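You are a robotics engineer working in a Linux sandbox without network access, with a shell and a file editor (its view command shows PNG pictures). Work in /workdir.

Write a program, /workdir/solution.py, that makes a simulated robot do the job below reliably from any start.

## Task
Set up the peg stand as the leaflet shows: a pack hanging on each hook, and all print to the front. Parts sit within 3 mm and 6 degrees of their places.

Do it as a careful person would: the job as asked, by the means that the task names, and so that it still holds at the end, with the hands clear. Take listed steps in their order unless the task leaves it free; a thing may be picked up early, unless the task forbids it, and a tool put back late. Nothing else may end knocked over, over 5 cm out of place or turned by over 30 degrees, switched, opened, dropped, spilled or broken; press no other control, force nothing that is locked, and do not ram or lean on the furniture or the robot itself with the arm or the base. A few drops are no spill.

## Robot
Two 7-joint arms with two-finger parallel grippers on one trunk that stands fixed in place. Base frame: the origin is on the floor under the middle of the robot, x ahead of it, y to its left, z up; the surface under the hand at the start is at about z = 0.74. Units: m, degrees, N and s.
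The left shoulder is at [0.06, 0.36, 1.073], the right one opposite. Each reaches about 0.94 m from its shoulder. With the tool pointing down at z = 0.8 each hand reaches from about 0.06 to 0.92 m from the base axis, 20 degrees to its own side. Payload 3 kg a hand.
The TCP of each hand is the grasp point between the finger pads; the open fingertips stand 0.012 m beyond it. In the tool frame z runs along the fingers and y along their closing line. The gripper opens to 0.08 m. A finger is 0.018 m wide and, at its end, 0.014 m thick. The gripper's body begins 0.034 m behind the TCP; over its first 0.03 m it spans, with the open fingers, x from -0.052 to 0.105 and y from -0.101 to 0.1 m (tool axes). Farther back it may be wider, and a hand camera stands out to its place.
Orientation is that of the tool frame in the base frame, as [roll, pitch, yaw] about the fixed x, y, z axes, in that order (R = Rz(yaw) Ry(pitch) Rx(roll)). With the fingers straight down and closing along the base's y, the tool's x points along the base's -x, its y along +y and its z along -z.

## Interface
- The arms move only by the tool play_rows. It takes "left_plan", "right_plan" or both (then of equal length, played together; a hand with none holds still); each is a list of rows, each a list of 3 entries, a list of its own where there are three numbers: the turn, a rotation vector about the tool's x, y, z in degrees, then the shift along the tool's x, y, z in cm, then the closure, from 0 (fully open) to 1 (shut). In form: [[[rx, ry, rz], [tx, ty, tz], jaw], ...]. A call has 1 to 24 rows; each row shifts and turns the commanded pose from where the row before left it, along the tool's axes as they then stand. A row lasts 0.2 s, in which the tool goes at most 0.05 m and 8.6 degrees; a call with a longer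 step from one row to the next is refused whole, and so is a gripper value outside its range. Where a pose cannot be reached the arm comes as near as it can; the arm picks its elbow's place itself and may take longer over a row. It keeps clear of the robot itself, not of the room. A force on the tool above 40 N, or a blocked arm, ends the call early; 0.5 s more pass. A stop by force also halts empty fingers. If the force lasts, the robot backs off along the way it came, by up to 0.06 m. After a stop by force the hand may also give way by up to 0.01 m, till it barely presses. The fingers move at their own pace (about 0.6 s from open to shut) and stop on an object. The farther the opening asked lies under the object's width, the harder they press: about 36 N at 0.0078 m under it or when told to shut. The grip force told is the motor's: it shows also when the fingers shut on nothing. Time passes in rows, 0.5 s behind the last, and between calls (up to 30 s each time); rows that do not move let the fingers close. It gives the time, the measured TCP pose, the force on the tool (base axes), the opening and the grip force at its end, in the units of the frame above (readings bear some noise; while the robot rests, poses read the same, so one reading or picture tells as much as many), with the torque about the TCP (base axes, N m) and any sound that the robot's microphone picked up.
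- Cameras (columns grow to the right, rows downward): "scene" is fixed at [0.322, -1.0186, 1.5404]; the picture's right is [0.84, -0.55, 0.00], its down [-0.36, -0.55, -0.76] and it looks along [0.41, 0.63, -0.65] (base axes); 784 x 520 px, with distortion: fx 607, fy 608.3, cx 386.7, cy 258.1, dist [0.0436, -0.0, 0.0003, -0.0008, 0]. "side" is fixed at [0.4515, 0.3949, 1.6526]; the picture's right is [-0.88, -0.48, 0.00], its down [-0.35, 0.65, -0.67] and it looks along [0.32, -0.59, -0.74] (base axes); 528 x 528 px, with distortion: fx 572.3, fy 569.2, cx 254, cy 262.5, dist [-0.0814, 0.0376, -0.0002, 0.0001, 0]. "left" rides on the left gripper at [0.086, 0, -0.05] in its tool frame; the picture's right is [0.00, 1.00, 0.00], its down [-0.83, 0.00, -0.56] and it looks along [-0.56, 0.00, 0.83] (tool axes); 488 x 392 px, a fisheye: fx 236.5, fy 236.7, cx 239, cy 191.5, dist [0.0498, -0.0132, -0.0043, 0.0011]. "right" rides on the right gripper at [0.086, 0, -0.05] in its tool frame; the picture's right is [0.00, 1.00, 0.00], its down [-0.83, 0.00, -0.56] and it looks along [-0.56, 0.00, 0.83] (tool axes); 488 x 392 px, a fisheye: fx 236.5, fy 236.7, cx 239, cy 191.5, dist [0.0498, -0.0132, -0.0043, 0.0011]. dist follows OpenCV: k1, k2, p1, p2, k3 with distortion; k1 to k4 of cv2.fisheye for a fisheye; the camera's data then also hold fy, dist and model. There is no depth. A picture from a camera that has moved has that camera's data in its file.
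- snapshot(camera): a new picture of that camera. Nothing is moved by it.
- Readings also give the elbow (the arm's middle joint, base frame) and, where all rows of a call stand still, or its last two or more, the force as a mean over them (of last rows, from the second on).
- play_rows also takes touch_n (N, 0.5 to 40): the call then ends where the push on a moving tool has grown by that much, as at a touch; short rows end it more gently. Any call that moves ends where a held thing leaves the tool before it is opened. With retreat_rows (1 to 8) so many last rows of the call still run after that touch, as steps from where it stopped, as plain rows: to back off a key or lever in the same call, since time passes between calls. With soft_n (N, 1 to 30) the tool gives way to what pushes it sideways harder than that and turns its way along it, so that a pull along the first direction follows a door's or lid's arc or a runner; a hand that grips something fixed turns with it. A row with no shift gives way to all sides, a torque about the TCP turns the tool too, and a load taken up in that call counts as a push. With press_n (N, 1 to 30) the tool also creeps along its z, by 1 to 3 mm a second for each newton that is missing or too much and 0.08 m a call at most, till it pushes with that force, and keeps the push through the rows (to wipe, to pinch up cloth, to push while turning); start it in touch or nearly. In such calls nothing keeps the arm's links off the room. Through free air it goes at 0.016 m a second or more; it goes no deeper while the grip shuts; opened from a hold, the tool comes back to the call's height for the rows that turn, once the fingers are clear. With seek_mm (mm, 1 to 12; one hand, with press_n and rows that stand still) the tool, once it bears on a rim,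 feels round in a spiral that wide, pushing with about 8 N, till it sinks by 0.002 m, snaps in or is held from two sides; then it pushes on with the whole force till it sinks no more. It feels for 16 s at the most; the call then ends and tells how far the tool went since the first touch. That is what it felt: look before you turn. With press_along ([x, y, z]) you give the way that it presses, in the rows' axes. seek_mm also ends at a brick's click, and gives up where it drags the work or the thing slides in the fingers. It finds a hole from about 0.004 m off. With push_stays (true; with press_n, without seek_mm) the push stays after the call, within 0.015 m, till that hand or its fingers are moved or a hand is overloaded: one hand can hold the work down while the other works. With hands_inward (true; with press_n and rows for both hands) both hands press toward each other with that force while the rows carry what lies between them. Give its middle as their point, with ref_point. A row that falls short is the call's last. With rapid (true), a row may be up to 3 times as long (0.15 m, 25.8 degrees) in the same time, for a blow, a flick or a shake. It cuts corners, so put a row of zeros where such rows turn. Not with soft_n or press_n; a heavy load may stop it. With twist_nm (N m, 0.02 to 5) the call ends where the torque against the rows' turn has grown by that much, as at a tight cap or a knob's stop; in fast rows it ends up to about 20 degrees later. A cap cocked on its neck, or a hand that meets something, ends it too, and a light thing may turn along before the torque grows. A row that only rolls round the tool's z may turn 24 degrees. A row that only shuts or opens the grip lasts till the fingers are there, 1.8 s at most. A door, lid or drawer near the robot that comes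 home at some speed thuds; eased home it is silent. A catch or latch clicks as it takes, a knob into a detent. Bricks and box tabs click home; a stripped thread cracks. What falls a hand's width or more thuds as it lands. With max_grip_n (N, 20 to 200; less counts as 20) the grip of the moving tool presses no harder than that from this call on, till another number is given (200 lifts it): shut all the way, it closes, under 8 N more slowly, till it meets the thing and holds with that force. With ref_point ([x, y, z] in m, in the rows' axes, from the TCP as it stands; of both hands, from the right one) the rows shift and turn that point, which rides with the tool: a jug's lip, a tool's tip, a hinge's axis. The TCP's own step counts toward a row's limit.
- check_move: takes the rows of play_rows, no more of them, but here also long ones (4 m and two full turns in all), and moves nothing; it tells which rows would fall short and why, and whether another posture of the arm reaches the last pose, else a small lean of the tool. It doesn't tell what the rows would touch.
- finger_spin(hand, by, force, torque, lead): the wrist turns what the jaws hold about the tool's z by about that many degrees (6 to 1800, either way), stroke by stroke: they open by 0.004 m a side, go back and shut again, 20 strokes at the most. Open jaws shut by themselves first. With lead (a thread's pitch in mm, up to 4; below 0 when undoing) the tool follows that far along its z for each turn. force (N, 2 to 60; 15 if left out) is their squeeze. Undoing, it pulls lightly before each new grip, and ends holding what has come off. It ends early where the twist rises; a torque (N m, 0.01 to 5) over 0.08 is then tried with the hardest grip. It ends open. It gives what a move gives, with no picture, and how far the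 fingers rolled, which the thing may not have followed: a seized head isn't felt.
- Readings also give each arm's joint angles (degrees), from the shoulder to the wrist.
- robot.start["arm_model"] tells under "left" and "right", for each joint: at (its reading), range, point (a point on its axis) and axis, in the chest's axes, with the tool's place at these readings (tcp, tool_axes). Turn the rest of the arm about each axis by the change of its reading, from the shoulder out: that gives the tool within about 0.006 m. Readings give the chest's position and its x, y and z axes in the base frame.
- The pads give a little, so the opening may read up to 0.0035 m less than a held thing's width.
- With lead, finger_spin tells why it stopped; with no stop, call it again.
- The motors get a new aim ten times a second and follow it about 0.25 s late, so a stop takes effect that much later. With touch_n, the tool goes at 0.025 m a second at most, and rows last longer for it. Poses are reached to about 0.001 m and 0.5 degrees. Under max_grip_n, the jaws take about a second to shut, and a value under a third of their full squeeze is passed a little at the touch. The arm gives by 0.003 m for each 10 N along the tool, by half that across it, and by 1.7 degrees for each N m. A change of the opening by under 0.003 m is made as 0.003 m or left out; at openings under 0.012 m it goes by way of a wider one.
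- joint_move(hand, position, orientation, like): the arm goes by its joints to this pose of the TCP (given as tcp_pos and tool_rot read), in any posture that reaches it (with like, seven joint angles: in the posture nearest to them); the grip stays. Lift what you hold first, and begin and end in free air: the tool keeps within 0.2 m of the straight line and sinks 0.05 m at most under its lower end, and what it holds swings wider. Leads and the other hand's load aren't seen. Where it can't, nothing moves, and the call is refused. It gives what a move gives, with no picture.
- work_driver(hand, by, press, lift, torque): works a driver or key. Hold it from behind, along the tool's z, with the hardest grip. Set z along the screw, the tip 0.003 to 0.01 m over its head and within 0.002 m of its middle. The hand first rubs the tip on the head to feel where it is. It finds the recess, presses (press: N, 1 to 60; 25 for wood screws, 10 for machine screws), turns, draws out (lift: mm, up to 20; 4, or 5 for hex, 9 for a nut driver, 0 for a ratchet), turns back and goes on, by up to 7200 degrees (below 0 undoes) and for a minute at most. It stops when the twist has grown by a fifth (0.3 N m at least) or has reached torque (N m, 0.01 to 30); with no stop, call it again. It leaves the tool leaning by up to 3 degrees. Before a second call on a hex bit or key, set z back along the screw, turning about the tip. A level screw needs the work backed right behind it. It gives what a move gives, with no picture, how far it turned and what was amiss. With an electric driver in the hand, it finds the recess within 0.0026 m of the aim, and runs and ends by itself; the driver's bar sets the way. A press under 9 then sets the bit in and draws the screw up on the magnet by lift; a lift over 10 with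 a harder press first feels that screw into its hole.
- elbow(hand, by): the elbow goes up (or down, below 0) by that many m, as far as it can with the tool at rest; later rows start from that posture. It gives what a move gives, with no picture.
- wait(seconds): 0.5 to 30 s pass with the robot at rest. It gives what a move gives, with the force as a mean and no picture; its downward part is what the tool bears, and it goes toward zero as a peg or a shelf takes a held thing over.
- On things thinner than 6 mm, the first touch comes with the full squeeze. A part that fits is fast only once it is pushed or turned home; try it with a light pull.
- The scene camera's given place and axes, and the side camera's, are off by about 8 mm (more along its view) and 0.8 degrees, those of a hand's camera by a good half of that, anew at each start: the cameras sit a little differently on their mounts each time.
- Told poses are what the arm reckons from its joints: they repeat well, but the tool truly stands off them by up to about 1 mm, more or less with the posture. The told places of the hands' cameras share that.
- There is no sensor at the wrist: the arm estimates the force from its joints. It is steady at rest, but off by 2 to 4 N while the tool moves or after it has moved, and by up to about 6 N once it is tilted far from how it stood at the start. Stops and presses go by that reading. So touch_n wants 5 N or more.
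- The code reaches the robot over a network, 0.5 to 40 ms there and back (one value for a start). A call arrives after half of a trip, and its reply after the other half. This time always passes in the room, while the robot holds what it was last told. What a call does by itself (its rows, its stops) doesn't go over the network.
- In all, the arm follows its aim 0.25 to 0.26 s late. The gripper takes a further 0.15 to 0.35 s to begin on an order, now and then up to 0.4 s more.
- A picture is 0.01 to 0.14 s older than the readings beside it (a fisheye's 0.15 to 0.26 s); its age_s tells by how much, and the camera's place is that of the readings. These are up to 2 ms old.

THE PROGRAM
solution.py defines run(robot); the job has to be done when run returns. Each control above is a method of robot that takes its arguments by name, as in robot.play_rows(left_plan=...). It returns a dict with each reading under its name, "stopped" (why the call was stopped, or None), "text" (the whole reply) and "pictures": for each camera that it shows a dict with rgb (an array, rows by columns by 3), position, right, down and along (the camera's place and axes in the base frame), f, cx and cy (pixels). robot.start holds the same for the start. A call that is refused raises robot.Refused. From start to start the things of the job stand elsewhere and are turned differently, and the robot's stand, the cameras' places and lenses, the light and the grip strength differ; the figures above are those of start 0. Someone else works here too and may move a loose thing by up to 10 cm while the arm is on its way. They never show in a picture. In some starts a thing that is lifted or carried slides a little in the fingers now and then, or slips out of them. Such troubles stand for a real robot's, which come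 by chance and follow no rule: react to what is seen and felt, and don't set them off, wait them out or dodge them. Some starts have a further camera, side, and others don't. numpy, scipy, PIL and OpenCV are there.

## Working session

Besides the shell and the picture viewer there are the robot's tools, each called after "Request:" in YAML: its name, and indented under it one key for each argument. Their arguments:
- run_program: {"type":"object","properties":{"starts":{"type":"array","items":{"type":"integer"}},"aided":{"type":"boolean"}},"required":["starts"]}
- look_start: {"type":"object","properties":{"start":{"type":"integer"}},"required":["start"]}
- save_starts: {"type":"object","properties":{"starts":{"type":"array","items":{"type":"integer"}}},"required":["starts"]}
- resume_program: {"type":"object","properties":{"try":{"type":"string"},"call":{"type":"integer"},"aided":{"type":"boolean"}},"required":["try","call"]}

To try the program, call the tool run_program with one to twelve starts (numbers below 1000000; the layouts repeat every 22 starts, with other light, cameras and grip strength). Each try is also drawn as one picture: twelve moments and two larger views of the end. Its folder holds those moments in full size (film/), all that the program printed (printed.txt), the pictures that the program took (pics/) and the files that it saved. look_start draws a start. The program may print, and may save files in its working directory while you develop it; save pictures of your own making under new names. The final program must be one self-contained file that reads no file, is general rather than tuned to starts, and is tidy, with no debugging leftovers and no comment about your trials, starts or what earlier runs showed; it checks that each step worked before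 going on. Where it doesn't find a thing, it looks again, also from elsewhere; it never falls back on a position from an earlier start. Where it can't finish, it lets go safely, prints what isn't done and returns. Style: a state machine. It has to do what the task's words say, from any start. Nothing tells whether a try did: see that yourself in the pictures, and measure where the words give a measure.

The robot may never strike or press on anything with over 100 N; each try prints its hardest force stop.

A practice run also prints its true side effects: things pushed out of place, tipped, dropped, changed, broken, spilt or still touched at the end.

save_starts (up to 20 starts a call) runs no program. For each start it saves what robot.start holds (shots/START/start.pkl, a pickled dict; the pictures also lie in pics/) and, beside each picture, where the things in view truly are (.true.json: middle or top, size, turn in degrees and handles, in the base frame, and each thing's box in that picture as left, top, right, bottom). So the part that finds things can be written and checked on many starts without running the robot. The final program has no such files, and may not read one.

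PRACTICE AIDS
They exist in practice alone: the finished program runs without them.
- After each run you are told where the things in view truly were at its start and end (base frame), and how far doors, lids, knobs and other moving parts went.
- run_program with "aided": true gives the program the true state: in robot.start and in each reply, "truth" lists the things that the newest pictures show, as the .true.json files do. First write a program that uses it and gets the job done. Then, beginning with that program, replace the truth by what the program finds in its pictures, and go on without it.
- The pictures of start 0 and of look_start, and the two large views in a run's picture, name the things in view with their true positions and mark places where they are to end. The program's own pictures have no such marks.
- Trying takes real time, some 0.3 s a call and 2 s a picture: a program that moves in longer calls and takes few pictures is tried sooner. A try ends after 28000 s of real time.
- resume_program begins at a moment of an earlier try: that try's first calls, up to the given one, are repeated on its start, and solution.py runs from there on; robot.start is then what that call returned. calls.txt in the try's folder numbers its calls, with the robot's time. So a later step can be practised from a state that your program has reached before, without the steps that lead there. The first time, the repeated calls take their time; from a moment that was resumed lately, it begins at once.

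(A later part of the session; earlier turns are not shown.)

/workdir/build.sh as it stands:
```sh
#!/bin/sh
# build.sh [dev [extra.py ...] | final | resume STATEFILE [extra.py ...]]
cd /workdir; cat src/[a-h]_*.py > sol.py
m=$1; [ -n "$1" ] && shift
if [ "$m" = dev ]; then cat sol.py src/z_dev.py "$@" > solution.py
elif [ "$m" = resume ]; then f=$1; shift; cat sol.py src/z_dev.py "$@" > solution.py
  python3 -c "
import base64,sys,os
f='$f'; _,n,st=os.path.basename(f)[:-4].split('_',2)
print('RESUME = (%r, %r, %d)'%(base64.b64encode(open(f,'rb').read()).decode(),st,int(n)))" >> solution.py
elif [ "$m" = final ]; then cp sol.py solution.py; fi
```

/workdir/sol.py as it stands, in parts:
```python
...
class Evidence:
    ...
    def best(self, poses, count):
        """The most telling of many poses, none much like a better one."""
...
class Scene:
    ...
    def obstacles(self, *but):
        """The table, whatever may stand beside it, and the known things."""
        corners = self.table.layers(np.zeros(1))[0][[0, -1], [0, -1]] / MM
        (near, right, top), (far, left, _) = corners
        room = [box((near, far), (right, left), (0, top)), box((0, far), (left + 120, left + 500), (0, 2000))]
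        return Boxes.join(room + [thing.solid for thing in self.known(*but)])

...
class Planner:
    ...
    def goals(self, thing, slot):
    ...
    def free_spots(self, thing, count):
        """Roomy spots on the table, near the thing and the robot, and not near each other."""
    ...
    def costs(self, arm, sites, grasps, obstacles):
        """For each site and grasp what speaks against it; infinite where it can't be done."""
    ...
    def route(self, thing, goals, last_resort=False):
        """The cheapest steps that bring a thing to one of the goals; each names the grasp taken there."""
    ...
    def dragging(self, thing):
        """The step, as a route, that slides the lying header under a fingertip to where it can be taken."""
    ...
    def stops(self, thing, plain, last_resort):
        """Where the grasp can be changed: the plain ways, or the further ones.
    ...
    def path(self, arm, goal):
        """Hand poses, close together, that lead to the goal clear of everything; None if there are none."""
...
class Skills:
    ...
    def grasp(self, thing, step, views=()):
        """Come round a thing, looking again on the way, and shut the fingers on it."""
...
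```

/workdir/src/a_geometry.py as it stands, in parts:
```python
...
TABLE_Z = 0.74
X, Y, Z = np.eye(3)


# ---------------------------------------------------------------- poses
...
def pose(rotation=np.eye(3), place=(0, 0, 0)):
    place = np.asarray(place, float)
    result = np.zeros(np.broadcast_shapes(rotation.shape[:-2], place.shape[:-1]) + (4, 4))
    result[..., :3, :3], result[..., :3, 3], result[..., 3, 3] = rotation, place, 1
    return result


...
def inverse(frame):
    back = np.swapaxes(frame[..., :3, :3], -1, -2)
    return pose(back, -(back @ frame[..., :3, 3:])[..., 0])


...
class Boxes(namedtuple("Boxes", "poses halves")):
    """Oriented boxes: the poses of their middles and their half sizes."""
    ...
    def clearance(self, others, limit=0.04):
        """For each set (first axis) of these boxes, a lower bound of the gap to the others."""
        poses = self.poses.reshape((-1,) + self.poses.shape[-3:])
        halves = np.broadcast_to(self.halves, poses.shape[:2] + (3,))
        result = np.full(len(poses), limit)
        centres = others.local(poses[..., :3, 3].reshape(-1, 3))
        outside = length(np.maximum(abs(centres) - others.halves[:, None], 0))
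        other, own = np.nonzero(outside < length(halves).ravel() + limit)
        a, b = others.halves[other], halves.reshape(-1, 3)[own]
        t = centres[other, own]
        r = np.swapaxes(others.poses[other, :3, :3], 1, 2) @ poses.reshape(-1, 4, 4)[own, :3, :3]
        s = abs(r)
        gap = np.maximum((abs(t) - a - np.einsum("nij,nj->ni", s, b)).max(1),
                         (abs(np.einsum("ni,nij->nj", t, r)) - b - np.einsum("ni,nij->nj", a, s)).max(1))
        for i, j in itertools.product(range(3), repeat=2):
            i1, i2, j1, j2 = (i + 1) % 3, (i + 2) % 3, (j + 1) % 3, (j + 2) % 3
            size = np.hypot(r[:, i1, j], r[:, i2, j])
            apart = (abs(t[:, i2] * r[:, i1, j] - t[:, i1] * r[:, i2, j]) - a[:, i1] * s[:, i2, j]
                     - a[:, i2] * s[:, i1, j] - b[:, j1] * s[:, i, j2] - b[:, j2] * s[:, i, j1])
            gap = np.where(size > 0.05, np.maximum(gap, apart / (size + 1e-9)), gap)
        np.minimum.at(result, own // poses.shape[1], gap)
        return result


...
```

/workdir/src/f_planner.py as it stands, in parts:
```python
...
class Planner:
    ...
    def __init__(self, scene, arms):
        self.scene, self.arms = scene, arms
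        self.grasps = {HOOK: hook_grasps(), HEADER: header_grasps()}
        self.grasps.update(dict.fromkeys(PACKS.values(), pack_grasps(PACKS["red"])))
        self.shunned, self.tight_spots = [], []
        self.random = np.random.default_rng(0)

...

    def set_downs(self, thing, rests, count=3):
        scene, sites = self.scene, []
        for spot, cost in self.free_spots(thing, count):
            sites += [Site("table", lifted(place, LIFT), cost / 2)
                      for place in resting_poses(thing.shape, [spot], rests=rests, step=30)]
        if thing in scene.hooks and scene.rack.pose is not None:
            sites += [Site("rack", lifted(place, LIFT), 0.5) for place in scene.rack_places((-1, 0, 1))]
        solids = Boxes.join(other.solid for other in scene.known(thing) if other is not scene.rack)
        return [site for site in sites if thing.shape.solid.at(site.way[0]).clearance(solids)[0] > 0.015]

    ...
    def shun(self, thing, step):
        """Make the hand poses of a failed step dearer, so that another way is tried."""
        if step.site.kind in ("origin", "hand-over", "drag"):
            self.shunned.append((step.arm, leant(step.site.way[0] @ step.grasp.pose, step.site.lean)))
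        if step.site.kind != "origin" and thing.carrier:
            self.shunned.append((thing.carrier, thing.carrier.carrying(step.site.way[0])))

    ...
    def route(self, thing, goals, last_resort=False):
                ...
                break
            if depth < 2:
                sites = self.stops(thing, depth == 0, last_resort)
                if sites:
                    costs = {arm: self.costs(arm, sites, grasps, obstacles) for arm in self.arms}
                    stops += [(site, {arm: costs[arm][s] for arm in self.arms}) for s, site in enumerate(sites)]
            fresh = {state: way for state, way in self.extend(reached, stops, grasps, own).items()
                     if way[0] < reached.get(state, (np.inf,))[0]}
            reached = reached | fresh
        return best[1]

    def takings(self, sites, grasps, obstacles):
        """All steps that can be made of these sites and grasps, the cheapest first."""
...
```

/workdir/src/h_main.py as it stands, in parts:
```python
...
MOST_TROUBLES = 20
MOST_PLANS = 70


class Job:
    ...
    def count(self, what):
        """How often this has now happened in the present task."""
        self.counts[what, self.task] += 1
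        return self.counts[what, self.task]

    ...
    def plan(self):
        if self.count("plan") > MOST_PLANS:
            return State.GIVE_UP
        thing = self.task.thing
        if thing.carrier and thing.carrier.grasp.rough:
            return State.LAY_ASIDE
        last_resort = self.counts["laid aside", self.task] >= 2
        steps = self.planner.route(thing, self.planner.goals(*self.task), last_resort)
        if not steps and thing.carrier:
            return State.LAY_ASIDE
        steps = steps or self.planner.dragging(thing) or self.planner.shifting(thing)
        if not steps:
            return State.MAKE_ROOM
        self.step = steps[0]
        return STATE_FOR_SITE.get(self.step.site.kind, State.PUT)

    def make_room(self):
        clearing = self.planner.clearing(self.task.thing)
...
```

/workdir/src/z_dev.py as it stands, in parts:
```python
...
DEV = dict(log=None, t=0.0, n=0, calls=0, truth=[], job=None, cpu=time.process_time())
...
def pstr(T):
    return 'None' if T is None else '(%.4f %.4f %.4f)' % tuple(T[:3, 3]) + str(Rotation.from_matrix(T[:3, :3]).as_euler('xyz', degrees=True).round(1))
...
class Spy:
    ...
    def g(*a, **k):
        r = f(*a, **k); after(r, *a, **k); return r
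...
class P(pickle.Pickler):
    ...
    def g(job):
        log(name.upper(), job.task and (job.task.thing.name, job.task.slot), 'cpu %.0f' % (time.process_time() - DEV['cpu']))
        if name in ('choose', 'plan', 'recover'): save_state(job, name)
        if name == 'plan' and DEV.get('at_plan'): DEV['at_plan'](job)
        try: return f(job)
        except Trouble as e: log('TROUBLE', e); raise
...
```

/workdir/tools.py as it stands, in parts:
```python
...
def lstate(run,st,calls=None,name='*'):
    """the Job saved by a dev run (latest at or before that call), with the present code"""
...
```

```bash
cd /workdir && cat lg.sh ev.sh; ./ev.sh 047 166 | cut -c1-200 | head -70
```

```text
#!/bin/sh
# lg.sh RUN START [from-call [to-call]] : log lines, shortened
f=$(ls -d /workdir/runs/$(printf %03d $(expr $1 + 0))_start$2)/log.txt
awk -v a=${3:-0} -v b=${4:-99999} '{n=substr($2,2)+0; if ($2 !~ /^#/ || (n>=a && n<=b)) print}' $f | sed -E 's/^ *[0-9.]+ //; s/ +/ /g; s/\[ /[/g; s/ \]/]/g; s/-0\. /0 /g; s/\. / /g; s/\.\]/]/g; s/ cpu [0-9]+//' | cut -c1-${W:-170}
#!/bin/sh
# ev.sh RUN START a b : the main events only
W=${W:-190} /workdir/lg.sh "$@" | grep -E 'INJECT|TROUBLE|SHORT|find |route|shifting|LAY_|GIVE|joint_move|LOST|STOP |Error' | grep -v 'route [a-z-]* lean0 [a-z]* *$' | sed -E 's/ (from|cam)\[[^]]*\]//g; s/ lean0//g; s/origin/o/g; s/hand-over/HO/g; s/ right/ R/g; s/ left / L /g; s/\(([-0-9]+\.[0-9]{3})[0-9] ([-0-9]+\.[0-9]{3})[0-9] ([-0-9]+\.[0-9]{3})[0-9]\)/(\1 \2 \3)/g; s/; the commanded.*one//; s/stopped in row//'
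#26 find frame [1, 2, 3, 4, 5] [1.8, 1.8, 1.8] (0.845 -0.251 0.738)[0 0.3 -0.3] ERR [-4.1 -0.7 -1.4] yaw -0.3 tilt 0.3/0
#26 find leaflet [1, 2, 3, 4, 5, 6, 7, 8] [1.35, 1.35, 0.85] (0.969 -0.504 0.740)[-0.1 -0.4 -8.1] 
#26 find full holder [1, 2, 3, 4, 5, 6, 7, 8] [0.99, 0.99] (0.895 0.080 0.739)[0.1 -0.4 -0] 
#26 find rack [1, 2, 3, 4, 5, 6, 7, 8] [0.96, 0.94, 0.93] (0.760 0.050 0.740)[0 0.2 -0] 
#26 find red pack [1, 2, 3, 4, 5, 6, 7, 8] [1.67, 1.67, 1.67] (0.791 -0.531 0.740)[0.1 -0.1 -126.2] ERR [0.5 0.4 0] yaw -0.2 tilt 0.1/0
#26 find blue pack [1, 2, 3, 4, 5, 6, 7, 8] [1.72, 1.72, 1.72] (0.607 -0.570 0.740)[0 -0.2 -107.3] ERR [-0.5 -0.1 0.1] yaw -0.3 tilt 0.2/0
#26 find yellow pack [1, 2, 3, 4, 5, 6, 7, 8] [1.58, 1.58, 1.58] (0.666 -0.463 0.739)[0.2 0.1 118] ERR [0.1 0.5 -0.3] yaw -0.0 tilt 0.2/0
#26 find hook [1, 2, 3, 4, 5, 6, 7, 8] [1.53, 1.52, 1.52] (0.760 -0.015 0.790)[0.1 -0.2 0.2] ERR [0.2 -0.1 0.2] yaw 0.2 tilt 0.2/1
#26 find hook [1, 2, 3, 4, 5, 6, 7, 8] [1.53, 1.5, 1.47] (0.760 0.050 0.790)[0.1 -0.3 -0.7] ERR [0.3 0.3 0] yaw -0.7 tilt 0.3/1
#26 find hook [1, 2, 3, 4, 5, 6, 7, 8] [1.48, 1.47, 1.45] (0.760 0.114 0.790)[0.1 -0.2 -0.4] ERR [0.3 0.1 0.1] yaw -0.4 tilt 0.2/1
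#26 route o R x[0 0 19] | bar R 
#45 STOP R  8 (right hand): the held thing L the tool F [-0.4, 1.2, 0.3] []
#46 LOST hook (0.710 -0.163 0.833)[-1 -0.1 1.9]
#46 TROUBLE the hook slipped out of the fingers
#55 find hook [12, 13, 14] [1.74, 1.73, 0.86] (0.716 -0.171 0.750)[90.1 0.1 6.3] ERR [0 0.1 0.3] yaw -85.7 tilt 90.1/90
#55 route o L z[-9 10 -5] | table (0.654 -0.161 0.749)[90 0 0] R z[-10 9 -5] | table (0.643 -0.154 0.747)[-180 9
#61 LOST hook (0.716 -0.171 0.750)[90.1 0.1 6.3]
#61 TROUBLE the hook is not where it was
#73 find hook [16, 17, 18] [1.74, 1.73, 1.73] (0.645 -0.219 0.750)[90.1 0.1 5.8] ERR [0.3 -0.3 -0] yaw -86.2 tilt 90.1/90
#73 route o R x[0 13 -11] | table (0.642 -0.130 0.749)[90 0 -120] L x[0 11 22] | rack R x[0 0 19] from[0 0 
#89 route table (0.654 -0.161 0.749)[90 0 0] R z[-10 9 -5] | table (0.643 -0.154 0.747)[-180 90 0] R y[-9 0 17] | rack lea
#104 route o R x[0 13 -11] | table (0.642 -0.130 0.749)[90 0 -120] L x[0 11 22] | rack R x[0 0 19] from[0 0
#120 route table (0.654 -0.161 0.749)[90 0 0] R z[-10 9 -5] | table (0.643 -0.154 0.747)[-180 90 0] R y[-9 0 17] | rack le
#135 route o R x[0 13 -11] | table (0.642 -0.130 0.749)[90 0 -120] L x[0 11 22] | rack R x[0 0 19] from[0 0
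#151 route table (0.654 -0.161 0.749)[90 0 0] R z[-10 9 -5] | table (0.643 -0.154 0.747)[-180 90 0] R y[-9 0 17] | rack le
#166 route o R x[0 13 -11] | table (0.642 -0.130 0.749)[90 0 -120] L x[0 11 22] | rack R x[0 0 19] from[0 0
#183 route table (0.654 -0.161 0.749)[90 0 0] R z[-10 9 -5] | table (0.643 -0.154 0.747)[-180 90 0] R y[-9 0 17] | rack le
#198 route o R x[0 13 -11] | table (0.642 -0.130 0.749)[90 0 -120] L x[0 11 22] | rack R x[0 0 19] from[0 0
#215 route table (0.654 -0.161 0.749)[90 0 0] R z[-10 9 -5] | table (0.643 -0.154 0.747)[-180 90 0] R y[-9 0 17] | rack le
#230 route o R x[0 13 -11] | table (0.642 -0.130 0.749)[90 0 -120] L x[0 11 22] | rack R x[0 0 19] from[0 0
#247 route table (0.654 -0.161 0.749)[90 0 0] R z[-10 9 -5] | table (0.643 -0.154 0.747)[-180 90 0] R y[-9 0 17] | rack le
#262 route o R x[0 13 -11] | table (0.642 -0.130 0.749)[90 0 -120] L x[0 11 22] | rack R x[0 0 19] from[0 0
#278 route table (0.654 -0.161 0.749)[90 0 0] R z[-10 9 -5] | table (0.643 -0.154 0.747)[-180 90 0] R y[-9 0 17] | rack le
#293 route o R x[0 13 -11] | table (0.642 -0.130 0.749)[90 0 -120] L x[0 11 22] | rack R x[0 0 19] from[0 0
#309 route table (0.654 -0.161 0.749)[90 0 0] R z[-10 9 -5] | table (0.643 -0.154 0.747)[-180 90 0] R y[-9 0 17] | rack le
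#324 route o R x[0 13 -11] | table (0.642 -0.130 0.749)[90 0 -120] L x[0 11 22] | rack R x[0 0 19] from[0 0
#340 route table (0.654 -0.161 0.749)[90 0 0] R z[-10 9 -5] | table (0.643 -0.154 0.747)[-180 90 0] R y[-9 0 17] | rack le
#355 route o R x[0 13 -11] | table (0.642 -0.130 0.749)[90 0 -120] L x[0 11 22] | rack R x[0 0 19] from[0 0
#371 route table (0.654 -0.161 0.749)[90 0 0] R z[-10 9 -5] | table (0.643 -0.154 0.747)[-180 90 0] R y[-9 0 17] | rack le
#386 route o R x[0 13 -11] | table (0.642 -0.130 0.749)[90 0 -120] L x[0 11 22] | rack R x[0 0 19] from[0 0
#402 route table (0.654 -0.161 0.749)[90 0 0] R z[-10 9 -5] | table (0.643 -0.154 0.747)[-180 90 0] R y[-9 0 17] | rack le
#417 route o R x[0 13 -11] | table (0.642 -0.130 0.749)[90 0 -120] L x[0 11 22] | rack R x[0 0 19] from[0 0
#433 route table (0.654 -0.161 0.749)[90 0 0] R z[-10 9 -5] | table (0.643 -0.154 0.747)[-180 90 0] R y[-9 0 17] | rack le
#448 route o R x[0 13 -11] | table (0.642 -0.130 0.749)[90 0 -120] L x[0 11 22] | rack R x[0 0 19] from[0 0
#464 route table (0.654 -0.161 0.749)[90 0 0] R z[-10 9 -5] | table (0.643 -0.154 0.747)[-180 90 0] R y[-9 0 17] | rack le
#479 route o R x[0 13 -11] | table (0.642 -0.130 0.749)[90 0 -120] L x[0 11 22] | rack R x[0 0 19] from[0 0
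#495 route table (0.654 -0.161 0.749)[90 0 0] R z[-10 9 -5] | table (0.643 -0.154 0.747)[-180 90 0] R y[-9 0 17] | rack le
#510 route o R x[0 13 -11] | table (0.642 -0.130 0.749)[90 0 -120] L x[0 11 22] | rack R x[0 0 19] from[0 0
#526 route table (0.654 -0.161 0.749)[90 0 0] R z[-10 9 -5] | table (0.643 -0.154 0.747)[-180 90 0] R y[-9 0 17] | rack le
#541 route o R x[0 13 -11] | table (0.642 -0.130 0.749)[90 0 -120] L x[0 11 22] | rack R x[0 0 19] from[0 0
#557 route table (0.654 -0.161 0.749)[90 0 0] R z[-10 9 -5] | table (0.643 -0.154 0.747)[-180 90 0] R y[-9 0 17] | rack le
#572 route o R x[0 13 -11] | table (0.642 -0.130 0.749)[90 0 -120] L x[0 11 22] | rack R x[0 0 19] from[0 0
#588 route table (0.654 -0.161 0.749)[90 0 0] R z[-10 9 -5] | table (0.643 -0.154 0.747)[-180 90 0] R y[-9 0 17] | rack le
#603 route o R x[0 13 -11] | table (0.642 -0.130 0.749)[90 0 -120] L x[0 11 22] | rack R x[0 0 19] from[0 0
#619 route table (0.654 -0.161 0.749)[90 0 0] R z[-10 9 -5] | table (0.643 -0.154 0.747)[-180 90 0] R y[-9 0 17] | rack le
#634 route o R x[0 13 -11] | table (0.642 -0.130 0.749)[90 0 -120] L x[0 11 22] | rack R x[0 0 19] from[0 0
#650 route table (0.654 -0.161 0.749)[90 0 0] R z[-10 9 -5] | table (0.643 -0.154 0.747)[-180 90 0] R y[-9 0 17] | rack le
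#665 route o R x[0 13 -11] | table (0.642 -0.130 0.749)[90 0 -120] L x[0 11 22] | rack R x[0 0 19] from[0 0
#681 route table (0.654 -0.161 0.749)[90 0 0] R z[-10 9 -5] | table (0.643 -0.154 0.747)[-180 90 0] R y[-9 0 17] | rack le
#696 route o R x[0 13 -11] | table (0.642 -0.130 0.749)[90 0 -120] L x[0 11 22] | rack R x[0 0 19] from[0 0
#712 route table (0.654 -0.161 0.749)[90 0 0] R z[-10 9 -5] | table (0.643 -0.154 0.747)[-180 90 0] R y[-9 0 17] | rack le
#727 route o R x[0 13 -11] | table (0.642 -0.130 0.749)[90 0 -120] L x[0 11 22] | rack R x[0 0 19] from[0 0
#743 route table (0.654 -0.161 0.749)[90 0 0] R z[-10 9 -5] | table (0.643 -0.154 0.747)[-180 90 0] R y[-9 0 17] | rack le
#758 route o R x[0 13 -11] | table (0.642 -0.130 0.749)[90 0 -120] L x[0 11 22] | rack R x[0 0 19] from[0 0
#774 route table (0.654 -0.161 0.749)[90 0 0] R z[-10 9 -5] | table (0.643 -0.154 0.747)[-180 90 0] R y[-9 0 17] | rack le
#789 route o R x[0 13 -11] | table (0.642 -0.130 0.749)[90 0 -120] L x[0 11 22] | rack R x[0 0 19] from[0 0
#805 route table (0.654 -0.161 0.749)[90 0 0] R z[-10 9 -5] | table (0.643 -0.154 0.747)[-180 90 0] R y[-9 0 17] | rack le
#820 route o R x[0 13 -11] | table (0.642 -0.130 0.749)[90 0 -120] L x[0 11 22] | rack R x[0 0 19] from[0 0
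#836 route table (0.654 -0.161 0.749)[90 0 0] R z[-10 9 -5] | table (0.643 -0.154 0.747)[-180 90 0] R y[-9 0 17] | rack le
#851 route o R x[0 13 -11] | table (0.642 -0.130 0.749)[90 0 -120] L x[0 11 22] | rack R x[0 0 19] from[0 0
```

```bash
cd /workdir && cat t_routes.py | head -40; grep -n "state_\|RESUME\|def load\|pickle" src/z_dev.py; ls runs/047_start169/state_03* runs/047_start166/state_00[5-9]* runs/047_start166/state_010*; W=330 ./lg.sh 047 166 73 104 | grep route
```

```text
import sys; sys.path.insert(0,'/workdir')
from tools import *
import time
for key in sys.argv[1:]:
    run,st=map(int,key.split(':')); out=[]; seen=set()
    for f in sorted(glob.glob(rundir(run,st)+'state_*_plan.bin')):
        m,job=lstate(run,st,int(f.split('state_')[1][:4]),'plan'); m.DEV['log']=open('/dev/null','w'); th,slot=job.task
        if th.carrier or (th.name,slot) in seen: continue
        seen.add((th.name,slot)); t=time.time(); r=job.planner.route(th,job.planner.goals(th,slot))
        def d(s):
            if not s.grasp: return ''
            g=s.grasp; k=abs(g.pose[:3,1]).argmax(); w=-g.pose[:3,2]
            return s.site.kind[:2]+s.arm.side[0].upper()+'xyz'[k]+'%+d'%round(np.degrees([np.arctan2(w[1],w[2]),np.arctan2(w[0],w[2]),np.arctan2(w[1],-w[0])][k]))+('@%d'%(g.pose[1,3]*1e3) if th.name=='header' else '')
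        out.append(th.name[0]+':'+('>'.join(d(s) for s in r[:-1]) if r else 'NONE')+('(%.0fs)'%(time.time()-t) if time.time()-t>6 else ''))
    print(key,job.scene.frame.pose[:2,3].round(2).tolist(),*out,flush=True)
4:import pickle, time, copy, base64, zlib, traceback, sys, io
46:    pickle.dump(dict(rgb=v.rgb, hand=v.hand, parts=tuple(v.robot_parts), side=arm.side, w=arm.width, mount_error=arm.camera.mount_error, wood=arm.camera.wood, told=arm.camera.told_mount,
100:class P(pickle.Pickler):
110:    open('state_%04d_%s.bin' % (DEV['calls'], name), 'wb').write(zlib.compress(f.getvalue()))
111:def load_state(blob, robot):
112:    class U(pickle.Unpickler):
135:RESUME = None
139:        if RESUME:
140:            job = DEV['job'] = load_state(base64.b64decode(RESUME[0]), spy); DEV['calls'] = RESUME[2]
141:            job.run(State[RESUME[1].upper()])
runs/047_start166/state_0055_choose.bin
runs/047_start166/state_0055_plan.bin
runs/047_start166/state_0061_choose.bin
runs/047_start166/state_0061_recover.bin
runs/047_start166/state_0073_choose.bin
runs/047_start166/state_0073_plan.bin
runs/047_start166/state_0089_plan.bin
runs/047_start166/state_0104_choose.bin
runs/047_start166/state_0104_plan.bin
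runs/047_start169/state_0320_choose.bin
runs/047_start169/state_0320_plan.bin
runs/047_start169/state_0337_plan.bin
runs/047_start169/state_0341_choose.bin
runs/047_start169/state_0341_recover.bin
runs/047_start169/state_0352_choose.bin
runs/047_start169/state_0352_plan.bin
#73 route origin lean0 right x[0 13 -11] from[0 92 -38] cam[0 4 9] | table (0.6423 -0.1305 0.7499)[90 0 -120] left x[0 11 22] from[0 77 64] cam[0 -6 8] | rack lean0 right x[0 0 19] from[0 0 100] cam[0 -10 0] | bar lean0 right 
#89 route table (0.6543 -0.1614 0.7499)[90 0 0] right z[-10 9 -5] from[-62 79 0] cam[-8 -6 0] | table (0.6436 -0.1549 0.7473)[-180 90 0] right y[-9 0 17] from[-93 0 37] cam[4 0 9] | rack lean0 right x[0 0 19] from[0 0 100] cam[0 -10 0] | bar lean0 right 
#104 route origin lean0 right x[0 13 -11] from[0 92 -38] cam[0 4 9] | table (0.6423 -0.1305 0.7499)[90 0 -120] left x[0 11 22] from[0 77 64] cam[0 -6 8] | rack lean0 right x[0 0 19] from[0 0 100] cam[0 -10 0] | bar lean0 right 
```

```bash
cd /workdir && cat > tmp/t1.py <<'EOF'
import sys; sys.path.insert(0,'/workdir')
from tools import *
import time, resource
m,job=lstate(47,169,352,'plan'); m.DEV['log']=open('/dev/null','w'); th,slot=job.task; p=job.planner
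def rss(): return resource.getrusage(resource.RUSAGE_SELF).ru_maxrss//1024
print('start',rss()); t=time.time()
r=p.route(th,p.goals(th,slot)); print('route',r and len(r),rss(),time.time()-t); t=time.time()
r=p.dragging(th); print('drag',r and len(r),rss(),time.time()-t); t=time.time()
if r: print(r[0].arm.side, r[0].site.way[0][:3,3], r[0].site.way[-1][:3,3])
EOF
python tmp/t1.py; sed -n 1,60p src/z_dev.py | cut -c1-200; cat runs/047_start169/calls.txt | tail -3; ls -la runs/047_start169/film | tail -4
```

```text
start 117
route None 167 0.23948335647583008
drag 1 2499 9.666583061218262
right [0.7 0.  0.7] [0.7 0.  0.7]


# ================================================================ development only
import pickle, time, copy, base64, zlib, traceback, sys, io
np.set_printoptions(precision=1, suppress=True, linewidth=220)
DEV = dict(log=None, t=0.0, n=0, calls=0, truth=[], job=None, cpu=time.process_time())
PACKCOL = {'pack of hair pins': 'red', 'pack of hair ties': 'blue', 'pack of hair clips': 'yellow'}
def heading(frame): return math.atan2(frame[1, 0], frame[0, 0]) / DEG
def log(*a):
    print('%6.1f #%d' % (DEV['t'], DEV['calls']), *a, file=DEV['log']); DEV['log'].flush()
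def perr(T, U):
    return np.r_[(T[:3, 3] - U[:3, 3]) * 1e3, np.degrees(turn_vector(T @ inverse(U)))].round(1)
import warnings; warnings.filterwarnings('ignore', 'Gimbal')
def pstr(T):
    return 'None' if T is None else '(%.4f %.4f %.4f)' % tuple(T[:3, 3]) + str(Rotation.from_matrix(T[:3, :3]).as_euler('xyz', degrees=True).round(1))
CENTRE = {FRAME: ('peg stand frame', (-40, 0, 108)), HOOK: ('display hook', (-30, 0, -5)), HEADER: ('header board', (0, 0, 35))}
CENTRE.update({PACKS[c]: (n, (0, 0, 53)) for n, c in PACKCOL.items()})
def vs_truth(thing):
    if thing.pose is None or thing.shape not in CENTRE: return ''
    name, c = CENTRE[thing.shape]; mine = (thing.pose @ shift(*c))[:3, 3]
    ts = [t for t in DEV['truth'] if t['name'] == name]
    if not ts: return ''
    t = min(ts, key=lambda t: length(mine - t['centre']))
    return 'ERR %s yaw %.1f tilt %.1f/%s' % (((mine - t['centre']) * 1e3).round(1), (heading(thing.pose) - t['yaw'] - 90 + 180) % 360 - 180, np.degrees(np.arccos(np.clip(thing.pose[2, 2], -1, 1))), t.
class Spy:
    def __init__(s, robot): s.r = robot; s.start = robot.start; s.Refused = robot.Refused
    def play_rows(s, **k):
        r = s.r.play_rows(**k); DEV['t'] = r['t']; DEV['calls'] += 1
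        side = 'left' if 'left_plan' in k else 'right'
        DEV['text'] = r['text']
        snd = [l for l in r['text'].split('\n') if 'sound' in l or 'thud' in l or 'heard' in l]
        if r['stopped'] and 'as much as was asked' not in r['stopped'] or snd: log('   STOP', side, (r['stopped'] or '')[:130], 'F', r[side + '_contact_force'], snd)
        return r
    def joint_move(s, **k):
        r = s.r.joint_move(**k); DEV['calls'] += 1; log('   joint_move', k['hand'], np.round(k['like']), '->', r[k['hand'] + '_joint angles'], r['stopped']); return r
    def snapshot(s, **k):
        r = s.r.snapshot(**k); DEV['calls'] += 1; DEV['truth'] = (r.get('truth') or []) + [t for t in DEV['truth'] if DEV.get('tt') == DEV['calls'] - 2 and t['name'] not in [u['name'] for u in r.get('
        return r
def wrap(cls, name, after):
    f = getattr(cls, name)
    def g(*a, **k):
        r = f(*a, **k); after(r, *a, **k); return r
    setattr(cls, name, g)
def _look(v, arm):
    DEV['n'] += 1; v.n = DEV['n']; sc = DEV['job'].scene
    pickle.dump(dict(rgb=v.rgb, hand=v.hand, parts=tuple(v.robot_parts), side=arm.side, w=arm.width, mount_error=arm.camera.mount_error, wood=arm.camera.wood, told=arm.camera.told_mount,
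                     focal=arm.camera.focal, centre=arm.camera.centre, bend=arm.camera.bend, truth=DEV['truth'], poses=[t.pose for t in sc.things], held=[bool(t.carrier) for t in sc.things],
                     grasp=arm.grasp and tuple(arm.grasp), margins=None if sc.table is None else (sc.table.margins * 200).astype(np.uint8)), open('v%03d.pkl' % v.n, 'wb'))
wrap(Arm, 'look', _look)
wrap(Arm, 'read', lambda r, a, reply: setattr(a, 'force', np.array(reply[a.side + '_contact_force'])))
wrap(View, '__init__', lambda r, s, c, rgb, *a: setattr(s, 'rgb', rgb))
_pol = Scene._polish
def _polish(s, thing, ev, *a):
    r = _pol(s, thing, ev, *a); DEV.setdefault('merits', []).append(round(float(r.merit), 2)); return r
Scene._polish = _polish
def merits(): return DEV.pop('merits', [])
_follow = Scene.follow
def follow(s, thing, views, spread, **k):
    b = thing.pose; r = _follow(s, thing, views, spread, **k)
    log('   follow', thing.name, [v.n for v in views], r, merits(), 'moved', perr(thing.pose, b), vs_truth(thing)); return r
350 513.5 s play_rows
351 514.2 s play_rows
352 514.2 s snapshot
-rw-r--r-- 1 agent agent 254960 Jan  1  1970 08_296s.png
-rw-r--r-- 1 agent agent 252454 Jan  1  1970 09_371s.png
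-rw-r--r-- 1 agent agent 251604 Jan  1  1970 10_435s.png
-rw-r--r-- 1 agent agent 267673 Jan  1  1970 11_514s.png
```

View /workdir/runs/047_start169/film.png

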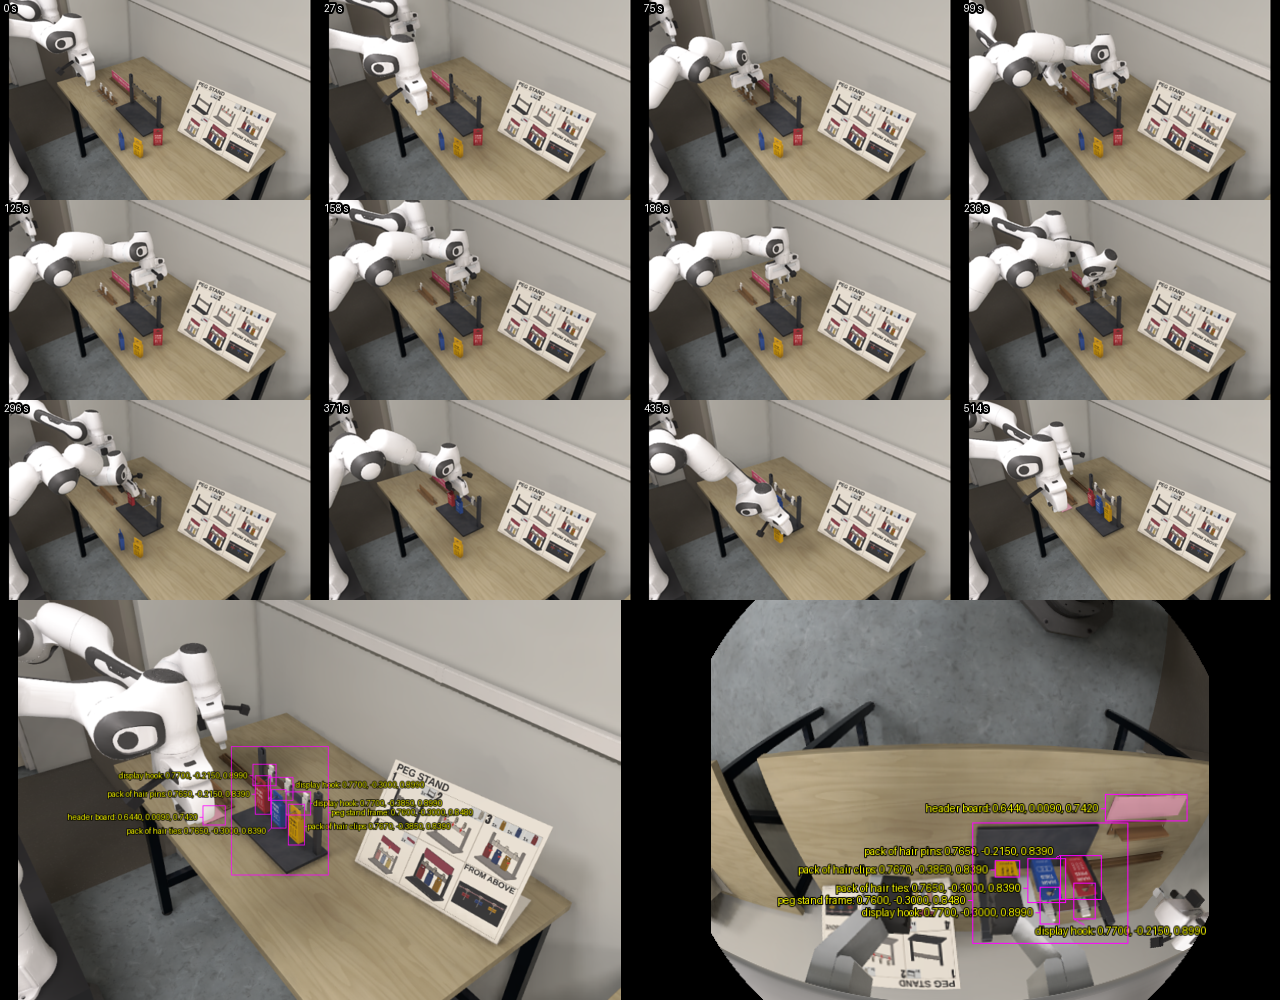

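```bash
cd /workdir && cat > tmp/e.py <<'EOF'
import sys; sys.path.insert(0,'/workdir'); from ed import *
sub('a_geometry.py', '''        result = np.full(len(poses), limit)
''', '''        if len(poses) > BATCH:
            return np.concatenate([Boxes(poses[k:k + BATCH], halves[k:k + BATCH]).clearance(others, limit)
                                   for k in range(0, len(poses), BATCH)])
        result = np.full(len(poses), limit)
''')
sub('a_geometry.py', '''X, Y, Z = np.eye(3)
''', '''X, Y, Z = np.eye(3)
BATCH = 200  # so many poses are tested at a time, which bounds the memory needed
''')
EOF
python tmp/e.py && ./build.sh && grep -n "def lstate" -A16 tools.py | cut -c1-200 && python tmp/t1.py; cat > tmp/t2.py <<'EOF'
import sys; sys.path.insert(0,'/workdir')
from tools import *
for n in (73,89,104):
    m,job=lstate(47,166,n,'plan'); m.DEV['log']=open('/dev/null','w'); th,slot=job.task; p=job.planner
    print(n, (th.middle*1e3).round(0), [((s*1e3).round(0).tolist(),round(c,2)) for s,c in p.free_spots(th,4)])
    grasps=list(p.grasps[th.shape]); obs=job.scene.obstacles(th)
    G=[g for g in grasps if np.allclose(g.pose[:3,3]*1e3,[0,11,22],atol=1) and abs(g.pose[0,1])>.9]
    H=[g for g in grasps if np.allclose(g.pose[:3,3]*1e3,[0,13,-11],atol=1) and abs(g.pose[0,1])>.9]
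    if th.carrier: H=[th.carrier.grasp._replace(pose=m.inverse(th.carrier.grip))]
    sites=p.stops(th,True,False)
    a=p.costs(job.skills.left,sites,G,obs).min(1); b=p.costs(job.skills.right,sites,H,obs).min(1)
    for s,x,y in zip(sites,a,b):
        if np.isfinite(x): print('   ',m.pstr(s.way[0]),round(x,2),round(y,2))
EOF
python tmp/t2.py
```

```text
117:def lstate(run,st,calls=None,name='*'):
118-    """the Job saved by a dev run (latest at or before that call), with the present code"""
119-    import importlib, types
120-    m=sys.modules.get('devsol')
121-    if m is None:
122-        m=sys.modules['devsol']=types.ModuleType('devsol'); exec(compile(open('/workdir/sol.py').read()+open('/workdir/src/z_dev.py').read(),'devsol','exec'),m.__dict__)
123-        m.DEV['log']=sys.stdout
124-    fs=[f for f in sorted(glob.glob(rundir(run,st)+'state_*_%s.bin'%name)) if calls is None or int(f.split('state_')[1][:4])<=calls]
125-    job=m.load_state(open(fs[-1],'rb').read(),None); m.DEV['job']=job
126-    return m,job
127-
128-def pv(run,st,name,cal,w=0.036):
129-    """View of a picture of a run without logs; cal=(run, view no) of a dev run of the same start and hand"""
130-    import sol as S
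131-    f=rundir(run,st)+'pics/'+name; j=json.load(open(f+'.json')); rgb=cv2.imread(f+'.png')[...,::-1].copy()
132-    v,sc,d=lv(cal[0],cal[1],st); c=v.camera; assert d['side'] in name
133-    F=S.pose(S.turn(S.turn_vector(np.array([j['right'],j['down'],j['along']]).T)),j['position'])
start 117
route None 117 0.22216582298278809
drag 1 173 6.63515567779541
right [0.7 0.  0.7] [0.7 0.  0.7]
73 [ 641. -213.  750.] [([650.0, 270.0, 740.0], np.float64(1.29)), ([650.0, -255.0, 740.0], np.float64(1.72)), ([650.0, -130.0, 740.0], np.float64(2.1)), ([675.0, -705.0, 740.0], np.float64(2.14))]
    (0.6543 0.2636 0.7499)[90.  0.  0.] 0.92 inf
    (0.6569 0.2666 0.7499)[90.  0. 30.] 0.92 inf
    (0.6534 0.2769 0.7499)[ 90.   0. 120.] 0.94 inf
    (0.6431 0.2734 0.7499)[  90.    0. -150.] 2.94 inf
    (0.6505 0.2623 0.7499)[ 90.   0. -30.] 1.03 inf
    (0.7602 -0.0148 0.7903)[ 0.   0.2 -0. ] 2.46 inf
89 [ 641. -213.  792.] [([650.0, 270.0, 740.0], np.float64(1.29)), ([650.0, -280.0, 740.0], np.float64(1.75)), ([650.0, -155.0, 740.0], np.float64(2.01)), ([675.0, -705.0, 740.0], np.float64(2.14))]
    (0.6543 0.2636 0.7499)[90.  0.  0.] 0.92 inf
    (0.6569 0.2666 0.7499)[90.  0. 30.] 0.92 inf
    (0.6534 0.2769 0.7499)[ 90.   0. 120.] 0.94 inf
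    (0.6431 0.2734 0.7499)[  90.    0. -150.] 2.94 inf
    (0.6505 0.2623 0.7499)[ 90.   0. -30.] 1.03 inf
    (0.7602 -0.0148 0.7903)[ 0.   0.2 -0. ] 2.46 inf
104 [ 650. -155.  750.] [([650.0, 270.0, 740.0], np.float64(1.2)), ([650.0, -255.0, 740.0], np.float64(1.81)), ([650.0, -130.0, 740.0], np.float64(2.01)), ([750.0, 295.0, 740.0], np.float64(2.15))]
    (0.6543 0.2636 0.7499)[90.  0.  0.] 0.87 inf
    (0.6569 0.2666 0.7499)[90.  0. 30.] 0.87 inf
    (0.6534 0.2769 0.7499)[ 90.   0. 120.] 0.89 inf
    (0.6431 0.2734 0.7499)[  90.    0. -150.] 2.89 inf
    (0.6505 0.2623 0.7499)[ 90.   0. -30.] 0.98 inf
    (0.7602 -0.0148 0.7903)[ 0.   0.2 -0. ] 2.46 inf
```

```bash
cd /workdir && cat > tmp/e.py <<'EOF'
import sys; sys.path.insert(0,'/workdir'); from ed import *
sub('f_planner.py', '''        self.shunned, self.tight_spots = [], []
''', '''        self.shunned, self.tight_spots, self.planned_stops = [], [], {}
''')
sub('f_planner.py', '''    def set_downs(self, thing, rests, count=3):
        scene, sites = self.scene, []
''', '''    def set_downs(self, thing, rests, count=3):
        """Free places to put the thing down. Those of its last route stay on offer, so that the route is kept to."""
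        scene, sites = self.scene, list(self.planned_stops.get(thing, ()))
''')
sub('f_planner.py', '''            reached = reached | fresh
        return best[1]
''', '''            reached = reached | fresh
        self.planned_stops[thing] = [step.site for step in best[1] or () if step.site.kind == "table"]
        return best[1]
''')
sub('f_planner.py', '''"""Make the hand poses of a failed step dearer, so that another way is tried."""''', '''"""Make the hand poses of a step dearer, so that another way is tried the next time."""''')
sub('h_main.py', '''MOST_PLANS = 70
''', '''USUAL_PLANS, MOST_PLANS = 12, 70
''')
sub('h_main.py', '''        if self.count("plan") > MOST_PLANS:
''', '''        plans = self.count("plan")
        if plans > MOST_PLANS:
''')
sub('h_main.py', '''        self.step = steps[0]
        return STATE''', '''        self.step = steps[0]
        if plans > USUAL_PLANS:  # the steps may be going round in a circle
            self.planner.shun(thing, self.step)
        return STATE''')
EOF
python tmp/e.py && sed -n 96,147p src/z_dev.py | cut -c1-220
```

```text
wrap(Planner, 'dragging', lambda r, p, t: log('   dragging', r and (r[0].arm.side, pstr(t.pose @ r[0].grasp.pose), (r[0].site.way[-1] - r[0].site.way[0])[:3, 3] * 1e3, r[0].site.cost, gdesc(r[0].grasp))))
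wrap(Planner, 'clearing', lambda r, p, t: log('   shifting: clearing', r and (r[0].name, r[1].arm.side, gdesc(r[1].grasp))))
wrap(Arm, 'wipe', lambda r, a, *x: log('   wipe', pstr(a.pose), a.force))
SHAPES = dict(FRAME=FRAME, RACK=RACK, HOLDER=HOLDER, HOOK=HOOK, HEADER=HEADER, LEAFLET=LEAFLET, **PACKS)
class P(pickle.Pickler):
    def persistent_id(s, o):
        if isinstance(o, Spy): return 'robot'
        if isinstance(o, Shape): return [k for k, v in SHAPES.items() if v is o][0]
        if isinstance(o, np.ndarray) and o.size > 50000 and o.dtype != np.uint8: return 'big'
        if isinstance(o, type) and o.__name__ in globals() and globals()[o.__name__] is o: return 'class:' + o.__name__
def save_state(job, name):
    g, t = job.planner.grasps, job.scene.table; job.planner.grasps = None
    if t: t.small = np.rint(t.margins * 1000).clip(0, 255).astype(np.uint8)
    f = io.BytesIO(); P(f).dump((job, DEV['n'])); job.planner.grasps = g
    open('state_%04d_%s.bin' % (DEV['calls'], name), 'wb').write(zlib.compress(f.getvalue()))
def load_state(blob, robot):
    class U(pickle.Unpickler):
        def persistent_load(s, k): return robot if k == 'robot' else None if k == 'big' else globals()[k[6:]] if k.startswith('class:') else SHAPES[k]
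    job, DEV['n'] = U(io.BytesIO(zlib.decompress(blob))).load()
    job.planner.grasps = Planner(job.scene, job.skills.arms).grasps
    job.planner.__dict__.setdefault('random', np.random.default_rng(0))
    job.planner.__dict__.setdefault('tight_spots', [])
    for th in job.scene.things: th.__dict__.setdefault('is_dim', False)
    t = job.scene.table; t.margins = t.small / 1000.
    t.grid = np.stack(np.meshgrid([TABLE_Z], np.arange(0.2, 1.4, t.CELL), np.arange(-1.2, 0.8, t.CELL), indexing="ij"), -1)[..., [1, 2, 0]]
    for a in job.skills.arms:
        c = a.camera; c.rays = c._rays(); c.usable = (c.rays[..., 2] > math.cos(60 * DEG)) & ((c.rays @ c.told_mount[2, :3]) > 0.26)
    return job
def spy_state(name):
    f = getattr(Job, name)
    def g(job):
        log(name.upper(), job.task and (job.task.thing.name, job.task.slot), 'cpu %.0f' % (time.process_time() - DEV['cpu']))
        if name in ('choose', 'plan', 'recover'): save_state(job, name)
        if name == 'plan' and DEV.get('at_plan'): DEV['at_plan'](job)
        try: return f(job)
        except Trouble as e: log('TROUBLE', e); raise
    setattr(Job, name, g)
for st in State:
    if st is not State.DONE: spy_state(st.name.lower())
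RESUME = None
def run(robot):
    DEV['log'] = open('log.txt', 'w'); spy = Spy(robot)
    try:
        if RESUME:
            job = DEV['job'] = load_state(base64.b64decode(RESUME[0]), spy); DEV['calls'] = RESUME[2]
            job.run(State[RESUME[1].upper()])
        else:
            job = DEV['job'] = Job(spy); job.run()
        sc = job.scene
        log('END', [(t.name, perr(t.pose, p)) for t, p in [(sc.packs[k], sc.pack_place(k)) for k in range(3)] + [(sc.header, sc.header_place())] if t.pose is not None])
    except Exception:
        log(traceback.format_exc()); print(traceback.format_exc()[-600:])
```

```bash
cd /workdir && cat > tmp/e.py <<'EOF'
import sys; sys.path.insert(0,'/workdir'); from ed import *
sub('z_dev.py', '''    job.planner.__dict__.setdefault('tight_spots', [])
''', '''    job.planner.__dict__.setdefault('tight_spots', []); job.planner.__dict__.setdefault('planned_stops', {})
''')
sub('z_dev.py', '''def spy_state(name):''', '''def mem():
    try:
        import resource; return resource.getrusage(resource.RUSAGE_SELF).ru_maxrss // 1024
    except Exception: return -1
def spy_state(name):''')
sub('z_dev.py', """'cpu %.0f' % (time.process_time() - DEV['cpu']))""", """'cpu %.0f' % (time.process_time() - DEV['cpu']), 'mem', mem())""")
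EOF
python tmp/e.py && ./build.sh resume runs/047_start166/state_0073_plan.bin && awk 'length>120' sol.py
```

```text
(no output)
```

Request:
resume_program:
  try: "047_start166"
  call: 73
  aided: true

```text
start 166: the program ran to its end; ended at 1130 s after 655 calls; force stops 0; side effects: none; picture: runs/048_start166/film.png
truly, at the start (base frame, m): display hook middle [0.73, 0.115, 0.785], turned -90.0 degrees; pack of hair pins middle [0.791, -0.532, 0.793], turned 144.0 degrees; display hook middle [0.73, 0.05, 0.785], turned -90.0 degrees; pack of hair ties middle [0.608, -0.57, 0.793], turned 163.0 degrees; display hook middle [0.73, -0.015, 0.785], turned -90.0 degrees; pack of hair clips middle [0.667, -0.464, 0.793], turned 28.0 degrees; header board middle [0.895, 0.08, 0.781], turned -90.0 degrees
truly, at the end (base frame, m): display hook middle [0.82, -0.165, 0.899], turned -90.0 degrees; pack of hair pins middle [0.815, -0.165, 0.839], turned -90.0 degrees; display hook middle [0.82, -0.25, 0.899], turned -90.0 degrees; pack of hair ties middle [0.814, -0.25, 0.839], turned -90.0 degrees; display hook middle [0.82, -0.336, 0.899], turned -90.0 degrees; pack of hair clips middle [0.816, -0.336, 0.839], turned -90.0 degrees; header board middle [0.848, -0.25, 0.975], turned -90.0 degrees
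PUT: the red pack keeps moving in the hand
PUT: the yellow pack slipped out of the fingers
PUT: the yellow pack slipped out of the fingers
PUT: the yellow pack slipped out of the fingers
HAND_OVER: the header has slid in the fingers
The stand is set up.
```

```bash
cd /workdir && grep -o 'mem [0-9-]*' runs/048_start166/log.txt | uniq; ./ev.sh 048 166 | cut -c1-200 | head -60; ./build.sh resume runs/047_start169/state_0352_plan.bin
```

```text
mem 110
mem 153
mem 157
mem 160
mem 169
mem 179
#73 route o R x[0 13 -11] | table (0.642 -0.130 0.749)[90 0 -120] L x[0 11 22] | rack R x[0 0 19] from[0 0 
#89 route table (0.642 -0.130 0.749)[90 0 -120] L x[0 11 22] | rack R x[0 0 19] | bar R 
#105 route o R x[0 13 -11] | table (0.642 -0.130 0.749)[90 0 -120] L x[0 11 22] | rack R x[0 0 19] from[0 0
#121 route table (0.642 -0.130 0.749)[90 0 -120] L x[0 11 22] | rack R x[0 0 19] | bar R 
#136 route o L x[0 11 22] | rack R x[0 0 19] | bar R 
#152 route rack R x[0 0 19] | bar R 
#181 route o R x[0 0 19] | bar R 
#227 route o R x[0 -6 22] | bar R 
#274 route o R x[0 -5 22] | bar R 
#320 route o R y[-5 0 82] | prong R 
#348 TROUBLE the red pack keeps moving in the hand
#379 route o R y[-5 0 82] | prong R 
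#420 route o R y[-5 0 82] | prong R 
#439 STOP R  24 (right hand): the held thing L the tool F [0.2, 0.0, -1.5] ['heard: thud']
#440 LOST yellow pack (0.676 -0.401 0.873)[0.9 18.2 -118.9]
#440 TROUBLE the yellow pack slipped out of the fingers
#450 find yellow pack [116, 117, 118] [1.85, 1.84, 1.84] (0.700 -0.425 0.762)[-90 -0.1 -109.3] ERR [-0.1 0.5 -0.1] yaw -0.3 tilt 90.0/90
#450 route o R x[0 -7 70] | table (0.674 -0.462 0.762)[-90 0 150] R x[0 -16 65] | table (0.650 -0.505 0.740)[0 0
#465 route table (0.674 -0.462 0.762)[-90 0 150] R x[0 -16 65] | table (0.650 -0.505 0.740)[0 0 180] R y[-5 0 82] | prong l
#466 STOP R  8 (right hand): the held thing L the tool F [-0.7, 0.3, 0.1] []
#467 LOST yellow pack (0.677 -0.420 0.804)[-89.9 0 -157.6]
#467 TROUBLE the yellow pack slipped out of the fingers
#476 find yellow pack [122, 123, 124] [1.87, 1.4] (0.687 -0.425 0.763)[-90 -0.3 -144.5] ERR [-0.1 0.1 0.2] yaw -0.5 tilt 90.0/90
#476 route o R x[0 -16 65] | table (0.650 -0.505 0.740)[0 0 180] R y[-5 0 82] | prong R 
#492 route table (0.650 -0.505 0.740)[0 0 180] R y[-5 0 82] | prong R 
#502 route o R y[-5 0 82] | prong R 
#518 STOP R  22 (right hand): the held thing L the tool F [-1.4, -0.6, 0.6] ['heard: thud']
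#519 LOST yellow pack (0.653 -0.401 0.890)[4.7 7.1 -43]
#519 TROUBLE the yellow pack slipped out of the fingers
#528 find yellow pack [133, 134, 135] [1.83, 1.83, 1.82] (0.658 -0.369 0.750)[103.4 -89.9 142.6] ERR [0.6 0.5 -0.1] yaw -103.4 tilt 90.0/90
#528 route o R y[9 0 13] | table (0.650 -0.456 0.749)[90 -90 0] R y[8 0 80] | table (0.650 -0.505 0.740)[0 0 -90]
#543 route table (0.650 -0.456 0.749)[90 -90 0] R y[8 0 80] | table (0.650 -0.505 0.740)[0 0 -90] R y[-5 0 82] | prong lean
#554 route o R y[8 0 80] | table (0.650 -0.505 0.740)[0 0 -90] R y[-5 0 82] | prong R 
#570 route table (0.650 -0.505 0.740)[0 0 -90] R y[-5 0 82] | prong R 
#586 route o R y[-5 0 82] | prong R 
#626 route o lean15 L x[0 126 64] | HO (0.670 0.030 0.825)[0 0 0] R x[0 -25 66] | posts R 
#644 route HO (0.670 0.030 0.825)[0 0 0] R x[0 -25 66] | posts R 
#651 TROUBLE the header has slid in the fingers
#656 route HO (0.670 0.100 0.905)[0 0 0] R x[0 -25 66] | posts R 
#728 joint_move R [-21 -30 0 144 0 66 -21] -> [-22.3, -30.0, 0.8, 144.1, 0.9, 65.9, -21.5] None
```

Request:
resume_program:
  try: "047_start169"
  call: 352
  aided: true

```text
start 169: the program ran to its end; ended at 704 s after 103 calls; force stops 0; side effects: none; picture: runs/049_start169/film.png
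truly, at the start (base frame, m): display hook middle [0.68, 0.065, 0.785], turned -90.0 degrees; pack of hair pins middle [0.725, -0.533, 0.793], turned -33.0 degrees; display hook middle [0.68, 0.0, 0.785], turned -90.0 degrees; pack of hair ties middle [0.563, -0.444, 0.793], turned -107.0 degrees; display hook middle [0.68, -0.065, 0.785], turned -90.0 degrees; pack of hair clips middle [0.602, -0.538, 0.793], turned -74.0 degrees; header board middle [0.845, 0.03, 0.781], turned -90.0 degrees; peg stand frame middle [0.76, -0.3, 0.848], turned -90.0 degrees
truly, at the end (base frame, m): display hook middle [0.77, -0.215, 0.899], turned -90.0 degrees; pack of hair pins middle [0.765, -0.215, 0.839], turned -90.0 degrees; display hook middle [0.77, -0.3, 0.899], turned -90.0 degrees; pack of hair ties middle [0.765, -0.3, 0.839], turned -90.0 degrees; display hook middle [0.77, -0.385, 0.899], turned -90.0 degrees; pack of hair clips middle [0.767, -0.385, 0.839], turned -90.0 degrees; header board middle [0.8, -0.3, 0.975], turned -90.0 degrees
The stand is set up.
```

```bash
cd /workdir && ./build.sh dev && cp sol.py bak/final_f.py
```

```text
(no output)
```

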